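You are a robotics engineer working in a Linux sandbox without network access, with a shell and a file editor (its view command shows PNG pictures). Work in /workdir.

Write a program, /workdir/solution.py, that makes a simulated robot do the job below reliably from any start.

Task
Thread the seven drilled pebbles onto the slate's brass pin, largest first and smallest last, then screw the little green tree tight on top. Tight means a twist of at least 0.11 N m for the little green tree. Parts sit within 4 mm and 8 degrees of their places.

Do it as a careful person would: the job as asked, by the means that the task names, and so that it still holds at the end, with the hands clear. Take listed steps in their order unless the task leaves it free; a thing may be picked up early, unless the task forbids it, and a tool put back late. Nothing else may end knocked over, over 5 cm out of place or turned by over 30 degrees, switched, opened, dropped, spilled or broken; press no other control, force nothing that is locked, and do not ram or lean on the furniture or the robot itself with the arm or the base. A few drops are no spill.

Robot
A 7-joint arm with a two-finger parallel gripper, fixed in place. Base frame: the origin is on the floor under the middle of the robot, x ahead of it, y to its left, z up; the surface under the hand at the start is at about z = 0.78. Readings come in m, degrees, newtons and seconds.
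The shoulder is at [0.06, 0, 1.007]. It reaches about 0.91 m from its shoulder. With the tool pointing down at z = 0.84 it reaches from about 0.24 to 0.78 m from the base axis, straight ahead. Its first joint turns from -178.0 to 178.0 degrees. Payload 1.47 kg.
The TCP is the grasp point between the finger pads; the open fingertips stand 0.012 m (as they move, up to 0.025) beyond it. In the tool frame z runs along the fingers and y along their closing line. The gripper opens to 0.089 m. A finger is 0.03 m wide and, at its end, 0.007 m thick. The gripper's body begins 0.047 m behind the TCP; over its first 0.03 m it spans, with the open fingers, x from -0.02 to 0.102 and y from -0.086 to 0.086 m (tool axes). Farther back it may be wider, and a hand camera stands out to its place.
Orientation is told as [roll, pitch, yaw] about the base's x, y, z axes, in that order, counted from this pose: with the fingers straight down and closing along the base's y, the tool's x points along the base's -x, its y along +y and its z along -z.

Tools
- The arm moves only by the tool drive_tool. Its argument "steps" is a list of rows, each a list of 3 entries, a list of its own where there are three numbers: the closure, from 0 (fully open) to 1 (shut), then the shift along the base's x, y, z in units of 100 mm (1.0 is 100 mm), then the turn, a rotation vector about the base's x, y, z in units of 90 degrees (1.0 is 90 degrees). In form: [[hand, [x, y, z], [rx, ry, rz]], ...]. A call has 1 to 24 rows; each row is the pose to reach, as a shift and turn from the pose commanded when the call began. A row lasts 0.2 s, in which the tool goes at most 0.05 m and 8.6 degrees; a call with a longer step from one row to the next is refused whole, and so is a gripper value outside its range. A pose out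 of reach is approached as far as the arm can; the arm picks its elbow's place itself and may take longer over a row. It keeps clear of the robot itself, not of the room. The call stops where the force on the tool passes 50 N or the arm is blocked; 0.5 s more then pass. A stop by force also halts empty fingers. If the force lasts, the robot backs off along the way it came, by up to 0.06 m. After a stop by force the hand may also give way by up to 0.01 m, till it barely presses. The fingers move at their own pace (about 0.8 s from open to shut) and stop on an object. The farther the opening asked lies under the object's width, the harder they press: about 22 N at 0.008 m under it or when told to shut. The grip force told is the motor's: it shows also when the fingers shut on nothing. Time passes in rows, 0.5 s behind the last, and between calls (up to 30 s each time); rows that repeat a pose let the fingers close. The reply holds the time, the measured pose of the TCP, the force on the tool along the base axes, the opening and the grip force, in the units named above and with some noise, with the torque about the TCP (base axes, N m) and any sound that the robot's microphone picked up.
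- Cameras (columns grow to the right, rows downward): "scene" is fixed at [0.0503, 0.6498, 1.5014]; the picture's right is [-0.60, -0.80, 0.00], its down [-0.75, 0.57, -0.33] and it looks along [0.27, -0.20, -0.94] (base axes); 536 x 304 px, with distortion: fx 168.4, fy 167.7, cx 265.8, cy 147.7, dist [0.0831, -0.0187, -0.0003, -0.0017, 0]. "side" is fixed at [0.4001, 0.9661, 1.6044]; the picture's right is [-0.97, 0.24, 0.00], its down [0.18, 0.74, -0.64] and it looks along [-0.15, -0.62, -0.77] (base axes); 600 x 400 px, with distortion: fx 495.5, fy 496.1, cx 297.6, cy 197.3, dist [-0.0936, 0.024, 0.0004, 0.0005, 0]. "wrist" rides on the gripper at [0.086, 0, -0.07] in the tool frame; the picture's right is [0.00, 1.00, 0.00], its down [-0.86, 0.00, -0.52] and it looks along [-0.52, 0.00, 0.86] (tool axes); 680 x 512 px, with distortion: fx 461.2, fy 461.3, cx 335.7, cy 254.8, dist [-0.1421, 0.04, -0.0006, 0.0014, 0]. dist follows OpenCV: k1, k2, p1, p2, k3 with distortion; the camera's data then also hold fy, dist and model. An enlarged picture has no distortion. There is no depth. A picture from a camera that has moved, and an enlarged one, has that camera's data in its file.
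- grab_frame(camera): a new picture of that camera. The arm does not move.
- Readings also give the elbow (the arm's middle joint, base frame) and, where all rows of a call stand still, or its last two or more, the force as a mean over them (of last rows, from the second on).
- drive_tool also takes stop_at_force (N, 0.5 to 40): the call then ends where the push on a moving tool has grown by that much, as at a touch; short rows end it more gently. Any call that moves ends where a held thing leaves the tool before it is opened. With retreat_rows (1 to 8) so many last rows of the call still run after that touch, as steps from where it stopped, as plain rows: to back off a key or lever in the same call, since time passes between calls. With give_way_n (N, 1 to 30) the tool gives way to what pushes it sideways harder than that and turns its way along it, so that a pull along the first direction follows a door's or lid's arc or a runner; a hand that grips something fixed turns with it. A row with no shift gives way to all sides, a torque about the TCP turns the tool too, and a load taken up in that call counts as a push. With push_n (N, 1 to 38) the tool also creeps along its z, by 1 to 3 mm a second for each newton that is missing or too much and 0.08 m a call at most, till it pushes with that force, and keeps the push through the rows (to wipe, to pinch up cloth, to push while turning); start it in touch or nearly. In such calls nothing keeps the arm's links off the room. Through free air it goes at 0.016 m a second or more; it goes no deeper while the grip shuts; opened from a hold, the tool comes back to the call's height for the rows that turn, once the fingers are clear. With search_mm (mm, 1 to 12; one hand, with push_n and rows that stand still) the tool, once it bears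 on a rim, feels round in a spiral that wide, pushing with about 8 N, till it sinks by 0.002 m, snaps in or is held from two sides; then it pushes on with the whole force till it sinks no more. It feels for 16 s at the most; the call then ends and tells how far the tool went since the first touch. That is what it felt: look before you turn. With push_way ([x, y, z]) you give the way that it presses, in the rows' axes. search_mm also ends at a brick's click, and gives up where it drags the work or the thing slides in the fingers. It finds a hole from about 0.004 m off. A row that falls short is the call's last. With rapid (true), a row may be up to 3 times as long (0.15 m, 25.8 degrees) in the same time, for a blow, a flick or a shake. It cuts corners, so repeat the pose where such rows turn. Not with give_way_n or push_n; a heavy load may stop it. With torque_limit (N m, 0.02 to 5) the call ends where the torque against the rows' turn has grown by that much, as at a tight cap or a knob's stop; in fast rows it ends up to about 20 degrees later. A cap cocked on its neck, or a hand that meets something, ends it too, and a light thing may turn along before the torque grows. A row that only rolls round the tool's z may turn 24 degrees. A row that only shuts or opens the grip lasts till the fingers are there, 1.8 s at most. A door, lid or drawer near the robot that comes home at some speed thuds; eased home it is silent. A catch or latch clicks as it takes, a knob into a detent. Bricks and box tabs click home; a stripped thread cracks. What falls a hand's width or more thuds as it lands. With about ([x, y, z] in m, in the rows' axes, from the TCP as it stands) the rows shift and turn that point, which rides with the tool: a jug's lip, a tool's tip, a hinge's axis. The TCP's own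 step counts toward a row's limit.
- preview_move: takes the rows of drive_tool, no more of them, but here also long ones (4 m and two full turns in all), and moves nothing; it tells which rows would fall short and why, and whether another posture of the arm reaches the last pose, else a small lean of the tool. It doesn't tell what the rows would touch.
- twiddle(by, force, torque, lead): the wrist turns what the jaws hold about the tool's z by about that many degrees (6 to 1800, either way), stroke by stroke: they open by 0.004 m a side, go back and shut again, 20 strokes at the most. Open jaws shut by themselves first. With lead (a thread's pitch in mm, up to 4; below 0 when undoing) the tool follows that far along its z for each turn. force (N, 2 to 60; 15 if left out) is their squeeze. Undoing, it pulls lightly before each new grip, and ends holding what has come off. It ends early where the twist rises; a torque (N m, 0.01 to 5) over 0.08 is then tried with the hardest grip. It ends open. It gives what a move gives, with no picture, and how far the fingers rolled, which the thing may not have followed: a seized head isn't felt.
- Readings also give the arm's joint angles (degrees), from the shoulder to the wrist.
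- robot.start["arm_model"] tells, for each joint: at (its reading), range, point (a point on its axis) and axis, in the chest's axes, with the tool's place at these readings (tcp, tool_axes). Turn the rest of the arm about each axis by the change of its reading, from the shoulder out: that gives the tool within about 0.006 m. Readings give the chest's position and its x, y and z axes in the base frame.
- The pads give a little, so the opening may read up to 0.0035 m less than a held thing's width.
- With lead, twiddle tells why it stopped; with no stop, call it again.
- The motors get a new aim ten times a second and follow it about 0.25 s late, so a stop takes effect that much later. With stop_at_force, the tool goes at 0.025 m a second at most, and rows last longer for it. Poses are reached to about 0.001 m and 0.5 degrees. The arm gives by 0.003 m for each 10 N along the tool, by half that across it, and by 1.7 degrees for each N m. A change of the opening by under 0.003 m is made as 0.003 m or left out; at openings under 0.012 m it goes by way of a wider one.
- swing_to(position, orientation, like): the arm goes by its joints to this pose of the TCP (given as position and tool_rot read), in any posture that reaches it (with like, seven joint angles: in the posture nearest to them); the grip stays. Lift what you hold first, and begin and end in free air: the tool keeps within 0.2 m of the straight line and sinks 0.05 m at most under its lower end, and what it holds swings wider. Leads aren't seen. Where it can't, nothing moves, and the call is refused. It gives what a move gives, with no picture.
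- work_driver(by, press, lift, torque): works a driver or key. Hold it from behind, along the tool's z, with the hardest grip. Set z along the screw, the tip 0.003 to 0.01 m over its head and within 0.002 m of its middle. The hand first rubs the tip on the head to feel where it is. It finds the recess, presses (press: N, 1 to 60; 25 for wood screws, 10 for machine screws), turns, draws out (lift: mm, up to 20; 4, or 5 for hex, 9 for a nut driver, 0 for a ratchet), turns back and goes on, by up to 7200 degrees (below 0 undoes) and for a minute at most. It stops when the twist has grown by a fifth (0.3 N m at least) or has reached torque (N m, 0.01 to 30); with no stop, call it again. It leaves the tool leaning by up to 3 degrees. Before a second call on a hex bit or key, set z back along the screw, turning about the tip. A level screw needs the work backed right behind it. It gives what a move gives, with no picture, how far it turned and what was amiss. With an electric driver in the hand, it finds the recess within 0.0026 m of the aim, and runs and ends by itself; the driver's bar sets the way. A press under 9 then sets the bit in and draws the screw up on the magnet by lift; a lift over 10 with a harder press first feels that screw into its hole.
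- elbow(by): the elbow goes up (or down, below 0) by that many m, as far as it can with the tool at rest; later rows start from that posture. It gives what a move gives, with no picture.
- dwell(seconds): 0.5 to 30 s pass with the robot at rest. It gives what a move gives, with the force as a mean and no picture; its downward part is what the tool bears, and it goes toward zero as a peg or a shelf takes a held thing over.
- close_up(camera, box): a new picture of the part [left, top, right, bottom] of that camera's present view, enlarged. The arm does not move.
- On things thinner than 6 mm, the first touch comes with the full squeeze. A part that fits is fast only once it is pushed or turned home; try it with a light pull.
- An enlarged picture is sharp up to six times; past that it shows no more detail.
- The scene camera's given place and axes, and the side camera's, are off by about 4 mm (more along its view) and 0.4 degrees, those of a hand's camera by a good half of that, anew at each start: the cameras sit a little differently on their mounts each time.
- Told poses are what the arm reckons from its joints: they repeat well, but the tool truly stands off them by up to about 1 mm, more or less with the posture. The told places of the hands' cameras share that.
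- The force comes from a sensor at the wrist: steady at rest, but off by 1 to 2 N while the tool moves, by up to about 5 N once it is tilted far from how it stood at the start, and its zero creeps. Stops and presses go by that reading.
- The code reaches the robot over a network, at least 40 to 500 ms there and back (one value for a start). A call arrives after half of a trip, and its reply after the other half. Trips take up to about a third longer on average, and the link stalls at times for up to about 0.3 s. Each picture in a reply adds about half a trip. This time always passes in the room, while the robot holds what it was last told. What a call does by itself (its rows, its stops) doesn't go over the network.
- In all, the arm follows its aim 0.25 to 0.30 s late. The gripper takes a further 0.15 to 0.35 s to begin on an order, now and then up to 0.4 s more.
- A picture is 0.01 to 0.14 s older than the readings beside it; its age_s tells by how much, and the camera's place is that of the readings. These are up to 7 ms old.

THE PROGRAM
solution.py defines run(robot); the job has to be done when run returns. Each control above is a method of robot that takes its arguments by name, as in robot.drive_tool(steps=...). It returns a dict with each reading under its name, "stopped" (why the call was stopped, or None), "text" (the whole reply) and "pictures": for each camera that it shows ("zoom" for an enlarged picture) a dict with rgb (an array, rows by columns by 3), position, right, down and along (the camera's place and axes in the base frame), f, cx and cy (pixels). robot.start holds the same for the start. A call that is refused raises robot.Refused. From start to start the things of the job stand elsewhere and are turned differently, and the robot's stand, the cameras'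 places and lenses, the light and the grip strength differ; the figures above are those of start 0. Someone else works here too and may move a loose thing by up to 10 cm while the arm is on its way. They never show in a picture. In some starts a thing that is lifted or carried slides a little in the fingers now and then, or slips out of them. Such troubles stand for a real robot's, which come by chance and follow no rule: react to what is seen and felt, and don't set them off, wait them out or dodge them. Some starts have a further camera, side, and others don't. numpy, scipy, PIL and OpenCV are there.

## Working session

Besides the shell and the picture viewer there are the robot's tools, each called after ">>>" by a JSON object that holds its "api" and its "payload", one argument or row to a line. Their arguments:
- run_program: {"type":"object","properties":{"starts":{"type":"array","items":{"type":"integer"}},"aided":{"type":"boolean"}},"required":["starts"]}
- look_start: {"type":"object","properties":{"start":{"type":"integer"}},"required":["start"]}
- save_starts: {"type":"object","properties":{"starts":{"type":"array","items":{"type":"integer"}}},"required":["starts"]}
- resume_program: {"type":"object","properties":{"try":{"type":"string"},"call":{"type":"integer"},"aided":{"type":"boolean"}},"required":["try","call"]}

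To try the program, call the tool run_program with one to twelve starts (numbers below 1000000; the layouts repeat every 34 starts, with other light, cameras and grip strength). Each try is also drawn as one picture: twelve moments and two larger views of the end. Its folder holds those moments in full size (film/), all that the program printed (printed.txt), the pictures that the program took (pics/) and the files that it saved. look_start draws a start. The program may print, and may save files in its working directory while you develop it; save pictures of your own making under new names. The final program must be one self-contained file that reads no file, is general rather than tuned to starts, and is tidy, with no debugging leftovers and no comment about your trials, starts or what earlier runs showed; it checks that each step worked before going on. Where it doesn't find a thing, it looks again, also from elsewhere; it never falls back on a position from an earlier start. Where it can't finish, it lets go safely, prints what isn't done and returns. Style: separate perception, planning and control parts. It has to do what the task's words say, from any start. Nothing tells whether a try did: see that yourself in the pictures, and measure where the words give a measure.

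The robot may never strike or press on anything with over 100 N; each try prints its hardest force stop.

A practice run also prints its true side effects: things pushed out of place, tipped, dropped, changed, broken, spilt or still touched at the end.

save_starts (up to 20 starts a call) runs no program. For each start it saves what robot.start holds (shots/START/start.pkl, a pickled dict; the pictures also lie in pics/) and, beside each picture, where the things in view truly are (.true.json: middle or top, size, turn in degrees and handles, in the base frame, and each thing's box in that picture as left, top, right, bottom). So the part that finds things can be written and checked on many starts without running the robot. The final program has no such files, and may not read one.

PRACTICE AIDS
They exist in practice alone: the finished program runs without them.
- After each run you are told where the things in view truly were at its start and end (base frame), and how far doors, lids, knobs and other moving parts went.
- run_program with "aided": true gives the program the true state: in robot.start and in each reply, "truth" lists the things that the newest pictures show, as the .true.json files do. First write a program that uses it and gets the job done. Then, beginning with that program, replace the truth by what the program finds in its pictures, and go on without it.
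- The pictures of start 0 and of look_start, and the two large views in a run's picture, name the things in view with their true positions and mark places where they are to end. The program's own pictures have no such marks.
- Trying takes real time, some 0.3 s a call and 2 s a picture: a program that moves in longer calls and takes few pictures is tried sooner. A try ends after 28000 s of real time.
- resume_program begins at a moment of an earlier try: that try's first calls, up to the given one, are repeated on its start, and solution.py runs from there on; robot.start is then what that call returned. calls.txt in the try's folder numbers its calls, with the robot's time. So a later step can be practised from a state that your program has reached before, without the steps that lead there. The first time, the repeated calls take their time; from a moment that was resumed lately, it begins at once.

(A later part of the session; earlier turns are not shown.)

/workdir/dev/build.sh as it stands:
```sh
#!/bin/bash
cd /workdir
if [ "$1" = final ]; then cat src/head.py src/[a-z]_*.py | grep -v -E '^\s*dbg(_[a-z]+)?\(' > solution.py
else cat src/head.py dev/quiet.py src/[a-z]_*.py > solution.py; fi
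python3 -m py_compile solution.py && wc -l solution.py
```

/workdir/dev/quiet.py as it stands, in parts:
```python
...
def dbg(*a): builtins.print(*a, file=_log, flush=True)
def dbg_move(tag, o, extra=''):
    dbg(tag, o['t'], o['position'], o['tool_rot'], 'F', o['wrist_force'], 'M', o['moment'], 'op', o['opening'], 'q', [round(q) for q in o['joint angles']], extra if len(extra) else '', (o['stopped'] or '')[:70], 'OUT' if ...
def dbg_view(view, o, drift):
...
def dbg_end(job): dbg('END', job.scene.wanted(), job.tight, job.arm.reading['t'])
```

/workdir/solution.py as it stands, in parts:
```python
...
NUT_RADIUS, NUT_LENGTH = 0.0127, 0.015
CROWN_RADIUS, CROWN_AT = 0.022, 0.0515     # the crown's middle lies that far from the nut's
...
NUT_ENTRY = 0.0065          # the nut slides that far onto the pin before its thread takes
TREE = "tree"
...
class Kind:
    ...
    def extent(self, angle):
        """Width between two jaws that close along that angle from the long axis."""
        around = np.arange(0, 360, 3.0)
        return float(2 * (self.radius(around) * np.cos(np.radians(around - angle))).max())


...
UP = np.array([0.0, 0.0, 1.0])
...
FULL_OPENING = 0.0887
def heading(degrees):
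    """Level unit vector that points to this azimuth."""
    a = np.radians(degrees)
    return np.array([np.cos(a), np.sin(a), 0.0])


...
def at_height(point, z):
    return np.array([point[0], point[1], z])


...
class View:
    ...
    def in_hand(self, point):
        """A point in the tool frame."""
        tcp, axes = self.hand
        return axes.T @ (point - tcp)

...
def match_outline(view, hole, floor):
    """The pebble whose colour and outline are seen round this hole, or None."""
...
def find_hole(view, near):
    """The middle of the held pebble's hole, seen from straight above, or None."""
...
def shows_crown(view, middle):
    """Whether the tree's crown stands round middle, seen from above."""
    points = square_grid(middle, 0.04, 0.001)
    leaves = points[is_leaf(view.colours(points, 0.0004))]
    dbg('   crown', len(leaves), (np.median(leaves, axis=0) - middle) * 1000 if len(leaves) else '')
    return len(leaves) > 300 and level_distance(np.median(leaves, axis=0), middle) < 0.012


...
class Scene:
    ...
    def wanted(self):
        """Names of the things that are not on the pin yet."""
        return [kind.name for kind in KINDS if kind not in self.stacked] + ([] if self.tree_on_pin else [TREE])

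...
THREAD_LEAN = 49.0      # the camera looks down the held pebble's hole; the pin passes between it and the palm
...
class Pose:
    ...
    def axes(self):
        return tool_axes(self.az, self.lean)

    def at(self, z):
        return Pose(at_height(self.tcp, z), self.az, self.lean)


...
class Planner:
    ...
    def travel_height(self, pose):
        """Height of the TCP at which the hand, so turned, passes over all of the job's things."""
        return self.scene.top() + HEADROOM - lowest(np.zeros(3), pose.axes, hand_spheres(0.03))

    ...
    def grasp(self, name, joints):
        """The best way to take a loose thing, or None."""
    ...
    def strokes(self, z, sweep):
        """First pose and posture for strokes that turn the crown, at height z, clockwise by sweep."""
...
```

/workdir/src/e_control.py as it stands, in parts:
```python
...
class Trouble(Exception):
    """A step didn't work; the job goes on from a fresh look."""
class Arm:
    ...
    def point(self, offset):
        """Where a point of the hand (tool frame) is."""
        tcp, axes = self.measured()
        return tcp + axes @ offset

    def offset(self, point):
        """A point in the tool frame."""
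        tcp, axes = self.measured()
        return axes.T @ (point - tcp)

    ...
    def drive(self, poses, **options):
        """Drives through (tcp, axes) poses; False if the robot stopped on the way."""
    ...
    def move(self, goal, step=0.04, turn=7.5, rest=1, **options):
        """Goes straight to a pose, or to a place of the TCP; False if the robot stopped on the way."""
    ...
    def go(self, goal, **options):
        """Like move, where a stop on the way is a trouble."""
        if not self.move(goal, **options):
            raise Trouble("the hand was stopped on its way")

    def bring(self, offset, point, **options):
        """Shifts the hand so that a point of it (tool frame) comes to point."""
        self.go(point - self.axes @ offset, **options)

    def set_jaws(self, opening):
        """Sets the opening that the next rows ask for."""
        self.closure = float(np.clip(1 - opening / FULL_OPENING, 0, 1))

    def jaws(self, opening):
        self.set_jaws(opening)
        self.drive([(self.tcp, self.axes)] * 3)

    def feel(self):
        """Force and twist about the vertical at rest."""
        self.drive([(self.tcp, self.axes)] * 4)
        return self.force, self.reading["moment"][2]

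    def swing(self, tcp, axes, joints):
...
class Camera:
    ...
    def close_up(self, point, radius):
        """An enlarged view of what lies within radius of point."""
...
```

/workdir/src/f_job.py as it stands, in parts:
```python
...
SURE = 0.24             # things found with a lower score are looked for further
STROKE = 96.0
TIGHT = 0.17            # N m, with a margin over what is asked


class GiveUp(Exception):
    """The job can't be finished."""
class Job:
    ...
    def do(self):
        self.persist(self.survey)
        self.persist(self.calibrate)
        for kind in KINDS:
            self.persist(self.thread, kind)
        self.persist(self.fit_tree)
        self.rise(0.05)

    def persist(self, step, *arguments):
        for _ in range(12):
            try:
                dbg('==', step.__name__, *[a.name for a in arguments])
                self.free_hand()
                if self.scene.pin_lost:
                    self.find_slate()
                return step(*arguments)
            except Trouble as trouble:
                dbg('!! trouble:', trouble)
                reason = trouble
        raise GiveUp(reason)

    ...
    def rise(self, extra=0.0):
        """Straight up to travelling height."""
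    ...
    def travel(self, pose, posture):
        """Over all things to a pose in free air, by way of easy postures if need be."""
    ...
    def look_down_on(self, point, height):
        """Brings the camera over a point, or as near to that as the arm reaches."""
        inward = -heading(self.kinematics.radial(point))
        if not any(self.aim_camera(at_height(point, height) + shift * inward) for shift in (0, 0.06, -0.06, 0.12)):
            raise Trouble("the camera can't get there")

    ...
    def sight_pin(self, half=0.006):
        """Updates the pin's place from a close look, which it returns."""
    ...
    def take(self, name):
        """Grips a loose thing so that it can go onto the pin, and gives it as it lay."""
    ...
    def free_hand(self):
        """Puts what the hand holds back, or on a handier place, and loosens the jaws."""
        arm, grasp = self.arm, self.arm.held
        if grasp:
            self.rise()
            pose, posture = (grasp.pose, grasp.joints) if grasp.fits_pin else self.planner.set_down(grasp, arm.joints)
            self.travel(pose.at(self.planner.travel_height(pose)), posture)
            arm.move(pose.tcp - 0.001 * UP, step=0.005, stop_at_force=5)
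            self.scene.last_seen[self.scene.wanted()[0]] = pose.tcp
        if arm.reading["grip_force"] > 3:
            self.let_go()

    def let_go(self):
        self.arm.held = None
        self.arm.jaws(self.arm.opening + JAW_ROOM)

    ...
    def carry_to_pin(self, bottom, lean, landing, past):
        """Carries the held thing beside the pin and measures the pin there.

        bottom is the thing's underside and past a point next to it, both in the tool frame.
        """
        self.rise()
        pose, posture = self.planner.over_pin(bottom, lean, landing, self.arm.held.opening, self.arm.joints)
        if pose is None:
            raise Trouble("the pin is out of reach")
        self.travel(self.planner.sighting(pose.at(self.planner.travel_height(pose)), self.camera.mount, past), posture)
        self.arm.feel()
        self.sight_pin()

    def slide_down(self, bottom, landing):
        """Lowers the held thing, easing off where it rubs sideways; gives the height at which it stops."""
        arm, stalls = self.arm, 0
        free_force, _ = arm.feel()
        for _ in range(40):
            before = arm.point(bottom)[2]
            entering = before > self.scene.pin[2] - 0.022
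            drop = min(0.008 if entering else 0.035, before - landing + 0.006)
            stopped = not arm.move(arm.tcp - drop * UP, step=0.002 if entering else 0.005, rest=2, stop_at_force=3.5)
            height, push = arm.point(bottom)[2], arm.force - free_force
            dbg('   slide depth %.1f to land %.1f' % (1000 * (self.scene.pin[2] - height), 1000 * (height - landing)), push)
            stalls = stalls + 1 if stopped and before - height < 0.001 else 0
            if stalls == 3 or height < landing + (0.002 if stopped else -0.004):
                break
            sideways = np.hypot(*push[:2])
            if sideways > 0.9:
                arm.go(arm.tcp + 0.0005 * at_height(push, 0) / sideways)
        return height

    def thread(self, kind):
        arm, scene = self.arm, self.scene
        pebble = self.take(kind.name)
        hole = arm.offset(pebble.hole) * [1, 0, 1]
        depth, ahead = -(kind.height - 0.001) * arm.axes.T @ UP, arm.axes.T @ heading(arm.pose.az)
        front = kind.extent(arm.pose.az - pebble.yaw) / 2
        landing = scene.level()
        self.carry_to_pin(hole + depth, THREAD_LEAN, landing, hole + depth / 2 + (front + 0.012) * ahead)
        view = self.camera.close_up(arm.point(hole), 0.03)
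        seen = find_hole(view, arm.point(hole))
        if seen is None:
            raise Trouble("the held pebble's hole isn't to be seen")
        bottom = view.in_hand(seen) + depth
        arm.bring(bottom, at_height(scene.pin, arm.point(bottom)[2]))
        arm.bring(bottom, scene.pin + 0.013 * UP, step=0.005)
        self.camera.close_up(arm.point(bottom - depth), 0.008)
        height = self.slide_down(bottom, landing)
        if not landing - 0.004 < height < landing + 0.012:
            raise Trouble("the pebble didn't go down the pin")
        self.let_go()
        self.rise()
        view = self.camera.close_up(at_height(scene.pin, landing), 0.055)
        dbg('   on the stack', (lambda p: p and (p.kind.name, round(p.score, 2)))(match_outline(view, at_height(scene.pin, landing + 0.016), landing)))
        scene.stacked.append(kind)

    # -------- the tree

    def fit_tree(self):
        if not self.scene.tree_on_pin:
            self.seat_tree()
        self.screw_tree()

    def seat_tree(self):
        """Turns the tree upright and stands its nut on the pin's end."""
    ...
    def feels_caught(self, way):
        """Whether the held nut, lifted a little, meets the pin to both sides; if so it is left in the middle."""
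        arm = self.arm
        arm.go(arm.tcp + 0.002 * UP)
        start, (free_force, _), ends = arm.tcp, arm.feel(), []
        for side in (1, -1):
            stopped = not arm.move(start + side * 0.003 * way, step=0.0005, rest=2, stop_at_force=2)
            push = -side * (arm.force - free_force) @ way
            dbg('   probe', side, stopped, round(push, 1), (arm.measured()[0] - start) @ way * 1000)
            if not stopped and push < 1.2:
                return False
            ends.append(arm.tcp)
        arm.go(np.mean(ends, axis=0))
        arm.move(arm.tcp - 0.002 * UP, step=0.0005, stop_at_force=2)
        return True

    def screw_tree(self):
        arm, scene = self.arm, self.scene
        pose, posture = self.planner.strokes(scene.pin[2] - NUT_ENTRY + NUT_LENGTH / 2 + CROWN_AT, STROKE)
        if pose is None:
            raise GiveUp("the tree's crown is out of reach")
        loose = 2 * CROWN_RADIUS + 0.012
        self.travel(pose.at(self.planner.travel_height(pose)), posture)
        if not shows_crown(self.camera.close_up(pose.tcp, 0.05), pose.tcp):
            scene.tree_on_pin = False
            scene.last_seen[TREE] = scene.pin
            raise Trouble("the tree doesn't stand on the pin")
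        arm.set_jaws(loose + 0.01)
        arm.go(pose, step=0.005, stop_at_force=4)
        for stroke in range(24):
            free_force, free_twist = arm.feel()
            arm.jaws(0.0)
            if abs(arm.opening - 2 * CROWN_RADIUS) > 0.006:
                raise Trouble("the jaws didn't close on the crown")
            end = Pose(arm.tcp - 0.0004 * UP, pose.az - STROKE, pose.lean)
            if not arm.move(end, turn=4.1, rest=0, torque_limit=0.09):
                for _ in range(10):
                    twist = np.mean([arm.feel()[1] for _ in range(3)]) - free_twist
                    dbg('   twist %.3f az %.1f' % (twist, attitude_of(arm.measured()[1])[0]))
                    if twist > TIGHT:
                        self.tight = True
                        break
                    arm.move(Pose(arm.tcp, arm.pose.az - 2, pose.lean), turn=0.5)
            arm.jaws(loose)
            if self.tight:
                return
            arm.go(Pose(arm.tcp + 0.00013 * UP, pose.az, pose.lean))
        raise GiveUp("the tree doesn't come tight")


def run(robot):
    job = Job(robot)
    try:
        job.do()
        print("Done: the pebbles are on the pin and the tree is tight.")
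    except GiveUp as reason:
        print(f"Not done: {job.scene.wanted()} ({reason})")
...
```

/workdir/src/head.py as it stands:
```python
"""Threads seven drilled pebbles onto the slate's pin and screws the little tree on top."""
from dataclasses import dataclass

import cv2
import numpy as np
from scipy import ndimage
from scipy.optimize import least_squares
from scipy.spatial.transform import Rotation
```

```bash
cd /workdir && for d in runs/018_*; do stat -c '%y %n' $d/solution.py $d/printed.txt | cut -c12-19,36- | tr '\n' ' '; echo; done; cp -r src /tmp/src_021; python3 - <<'E'
import re
p='src/f_job.py'; s=open(p).read()
a=s.index('    def slide_down(self'); b=s.index('    # -------- the tree')
s=s[:a]+'''    def slide_down(self, bottom, landing):
        """Lowers the held thing, easing off where it rubs sideways; gives the height at which it stops."""
        arm, stalls = self.arm, 0
        free_force = arm.feel()
        for _ in range(40):
            before = arm.point(bottom)[2]
            depth = self.scene.pin[2] - before
            drop = min(0.008 if depth < 0.022 else 0.035, before - landing + 0.006)
            force = 3.5 + (2.5 * stalls if depth > 0.009 else 0)
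            stopped = not arm.move(arm.tcp - drop * UP, step=0.002 if depth < 0.022 else 0.005, rest=2,
                                   stop_at_force=force)
            height, push = arm.point(bottom)[2], arm.force - free_force
            dbg('   slide depth %.1f to land %.1f' % (1000 * (self.scene.pin[2] - height), 1000 * (height - landing)), push)
            stalls = stalls + 1 if stopped and before - height < 0.001 else 0
            if stalls == (3 if depth > 0.009 else 1) or height < landing + (0.002 if stopped else -0.004):
                break
            sideways = np.hypot(*push[:2])
            if sideways > 0.9:
                arm.go(arm.tcp + 0.0005 * at_height(push, 0) / sideways)
        return height

    def thread(self, kind):
        """Puts a pebble onto the stack; one that got lost may have fallen down the pin already."""
        scene = self.scene
        if kind.name not in scene.loose and kind.name in scene.last_seen:
            self.look_down_on(scene.pin, scene.pin[2] + 0.16)
            self.sight_pin(0.012)
        if kind.name in scene.loose or not self.tops_stack(kind):
            self.lower_onto_pin(self.take(kind.name))
            self.let_go()
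            self.rise()
            self.arm.jaws(FULL_OPENING)
            dbg('   after', self.tops_stack(kind))
        scene.stacked.append(kind)

    def tops_stack(self, kind):
        """Whether the camera, over the pin, sees this pebble as the uppermost."""
        level = self.scene.level()
        view = self.camera.close_up(at_height(self.scene.pin, level), 0.055)
        pebble = match_outline(view, at_height(self.scene.pin, level + kind.height), level)
        dbg('   on the stack', kind.name, pebble and (pebble.kind.name, round(pebble.score, 2)))
        return pebble is not None and pebble.kind is kind

    def lower_onto_pin(self, pebble):
        arm, kind, landing = self.arm, pebble.kind, self.scene.level()
        hole = arm.offset(pebble.hole) * [1, 0, 1]
        bore, ahead = -(kind.height - 0.001) * arm.axes.T @ UP, arm.axes.T @ heading(arm.pose.az)
        front = (kind.extent(arm.pose.az - pebble.yaw) / 2 + 0.012) * ahead
        for _ in range(3):
            self.carry_to_pin(hole + bore, THREAD_LEAN, landing, hole + bore / 2 + front)
            hole = self.line_up(hole, bore)
            if abs(self.slide_down(hole + bore, landing) - landing - 0.002) < 0.010:
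                return
            dbg('!! not down')
        raise Trouble("the pebble doesn't go down the pin")

    def line_up(self, hole, bore):
        """Holds the pebble's hole just over the pin, and gives where in the hand a look down it shows it."""
        arm, pin = self.arm, self.scene.pin
        for look in range(5):
            view = self.camera.close_up(arm.point(hole), 0.024)
            seen = find_hole(view, arm.point(hole))
            if seen is None:
                break
            hole, before = view.in_hand(seen), hole
            dbg('   hole shift %.1f off pin' % (1000 * np.linalg.norm(hole - before)), (arm.point(hole) - pin)[:2] * 1000)
            if look > 0 and np.linalg.norm(hole - before) < 0.0008:
                return hole
            arm.bring(hole + bore, at_height(pin, arm.point(hole + bore)[2]))
            arm.bring(hole + bore, pin + 0.013 * UP, step=0.005)
        raise Trouble("the held pebble's hole isn't to be seen")

'''+s[b:]
s=s.replace('''start, (free_force, _), ends = arm.tcp, arm.feel(), []''','''start, free_force, ends = arm.tcp, arm.feel(), []''')
a=s.index('    def screw_tree(self')
s=s[:a]+'''    def screw_tree(self):
        """Turns the tree by its crown, stroke by stroke, till it is tight."""
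        arm, scene = self.arm, self.scene
        pose, posture = self.planner.strokes(scene.pin[2] - NUT_ENTRY + NUT_LENGTH / 2 + CROWN_AT - 0.002, STROKE)
        if pose is None:
            raise GiveUp("the tree's crown is out of reach")
        self.travel(pose.at(self.planner.travel_height(pose)), posture)
        if not shows_crown(self.camera.close_up(pose.tcp, 0.05), pose.tcp):
            scene.tree_on_pin = False
            scene.last_seen[TREE] = scene.pin
            raise Trouble("the tree doesn't stand on the pin")
        arm.set_jaws(ROUND_CROWN + 0.01)
        arm.go(pose, step=0.005, stop_at_force=4)
        seated = False
        for _ in range(26):
            if seated:
                self.tight, seated = self.tighten(pose)
            else:
                self.grip_crown()
                seated = not arm.move(Pose(pose.tcp - 0.0004 * UP, pose.az - STROKE, pose.lean), torque_limit=0.09)
            arm.jaws(ROUND_CROWN)
            if self.tight:
                return
            arm.go(pose)
        raise GiveUp("the tree doesn't come tight")

    def grip_crown(self):
        self.arm.jaws(0.0)
        if abs(self.arm.opening - 2 * CROWN_RADIUS) > 0.006:
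            raise Trouble("the jaws didn't close on the crown")

    def tighten(self, pose):
        """One stroke in small steps, bearing down so that the slate stays; gives (tight, seated)."""
        arm = self.arm
        free_twist = arm.twist(5)
        self.grip_crown()
        pressed = pose.tcp - 0.003 * UP
        arm.go(pressed)
        for turn in np.linspace(0, STROKE, 11)[1:]:
            arm.go(Pose(pressed, pose.az - turn, pose.lean), turn=4)
            twist = arm.twist(3) - free_twist
            dbg('   twist %.3f turn %.0f' % (twist, turn), arm.force)
            if twist > TIGHT:
                return True, True
        return False, twist > 0.03

    def withdraw(self):
        """Puts down what the hand holds, and leaves the hand open over all things."""
        for step in (self.free_hand, self.let_go, lambda: self.rise(0.05)):
            try:
                step()
            except (Trouble, self.robot.Refused) as trouble:
                print(f"While withdrawing: {trouble}.")


def run(robot):
    job = Job(robot)
    try:
        job.do()
        print("Done: the pebbles are on the pin and the tree is tight.")
    except GiveUp as reason:
        missing = ", ".join(job.scene.wanted()) or "nothing"
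        print(f"Not done, as {reason}. Not on the pin: {missing}. The tree is not screwed tight.")
    job.withdraw()
    dbg_end(job)
'''
s=s.replace('''        self.persist(self.fit_tree)
        self.rise(0.05)
''','''        self.persist(self.fit_tree)
''')
s=s.replace('''            except Trouble as trouble:
                dbg('!! trouble:', trouble)''','''            except (Trouble, self.robot.Refused) as trouble:
                dbg('!! trouble:', trouble)''')
s=s.replace('''STROKE = 96.0
TIGHT = 0.17 ''','''STROKE = 96.0
ROUND_CROWN = 2 * CROWN_RADIUS + 0.012      # the jaws' opening between strokes
TIGHT = 0.25 ''')
s=s.replace('''            self.travel(pose.at(self.planner.travel_height(pose)), posture)
            arm.move(pose.tcp - 0.001''','''            if pose is None:
                pose, posture = grasp.pose, grasp.joints
            self.travel(pose.at(self.planner.travel_height(pose)), posture)
            arm.move(pose.tcp - 0.001''')
open(p,'w').write(s)

p='src/e_control.py'; s=open(p).read()
s=s.replace('''        """Force and twist about the vertical at rest."""
        self.drive([(self.tcp, self.axes)] * 4)
        return self.force, self.reading["moment"][2]
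''','''        """The force at rest."""
        self.drive([(self.tcp, self.axes)] * 4)
        return self.force

    def twist(self, count):
        """The torque about the vertical at rest, as the mean of the last reading and further ones."""
        readings = [self.reading["moment"][2]]
        while len(readings) < count:
            self.drive([(self.tcp, self.axes)])
            readings.append(self.reading["moment"][2])
        return float(np.mean(readings))
''')
open(p,'w').write(s)
p='dev/quiet.py'; s=open(p).read()
s=s.replace("'OUT' if 'out of reach' in o['text'] else '')","'OUT' if 'out of reach' in o['text'] else '', ' '.join('SOUND ' + w for w in ('thud', 'crack', 'click', 'clatter') if w in o['text']))")
open(p,'w').write(s)
E
dev/build.sh; cat > dev/sum.sh <<'E'
#!/bin/bash
# sum.sh NNN : the troubles of a batch
for d in /workdir/runs/$1_start*; do echo "--- $(basename $d) $(grep END $d/log.txt | cut -c1-80)"; awk '/^==/{step=$2" "$3} /^!!|SOUND/{print "   " step ": " (/SOUND/ ? "t " $2 " " substr($0,index($0,"SOUND")) : $0)} /hole shift/{if($3>1.5) print "   " step ": hole shift " $3} /after False/{print "   " step ": not seen on stack"}' $d/log.txt | cut -c1-150; done
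E
chmod +x dev/sum.sh
```

```text
10:48:19 runs/018_start11/solution.py 10:49:33 runs/018_start11/printed.txt 
10:49:12 runs/018_start13/solution.py 10:49:12 runs/018_start13/printed.txt 
10:49:16 runs/018_start19/solution.py 10:50:26 runs/018_start19/printed.txt 
10:48:20 runs/018_start2/solution.py 10:48:20 runs/018_start2/printed.txt 
10:48:19 runs/018_start22/solution.py 10:48:20 runs/018_start22/printed.txt 
10:48:42 runs/018_start24/solution.py 10:49:23 runs/018_start24/printed.txt 
10:48:20 runs/018_start29/solution.py 10:48:20 runs/018_start29/printed.txt 
10:48:38 runs/018_start31/solution.py 10:50:23 runs/018_start31/printed.txt 
10:48:40 runs/018_start33/solution.py 10:49:54 runs/018_start33/printed.txt 
10:48:44 runs/018_start5/solution.py 10:48:45 runs/018_start5/printed.txt 
10:49:12 runs/018_start6/solution.py 10:49:12 runs/018_start6/printed.txt 
10:49:17 runs/018_start8/solution.py 10:49:17 runs/018_start8/printed.txt 
1505 solution.py
```

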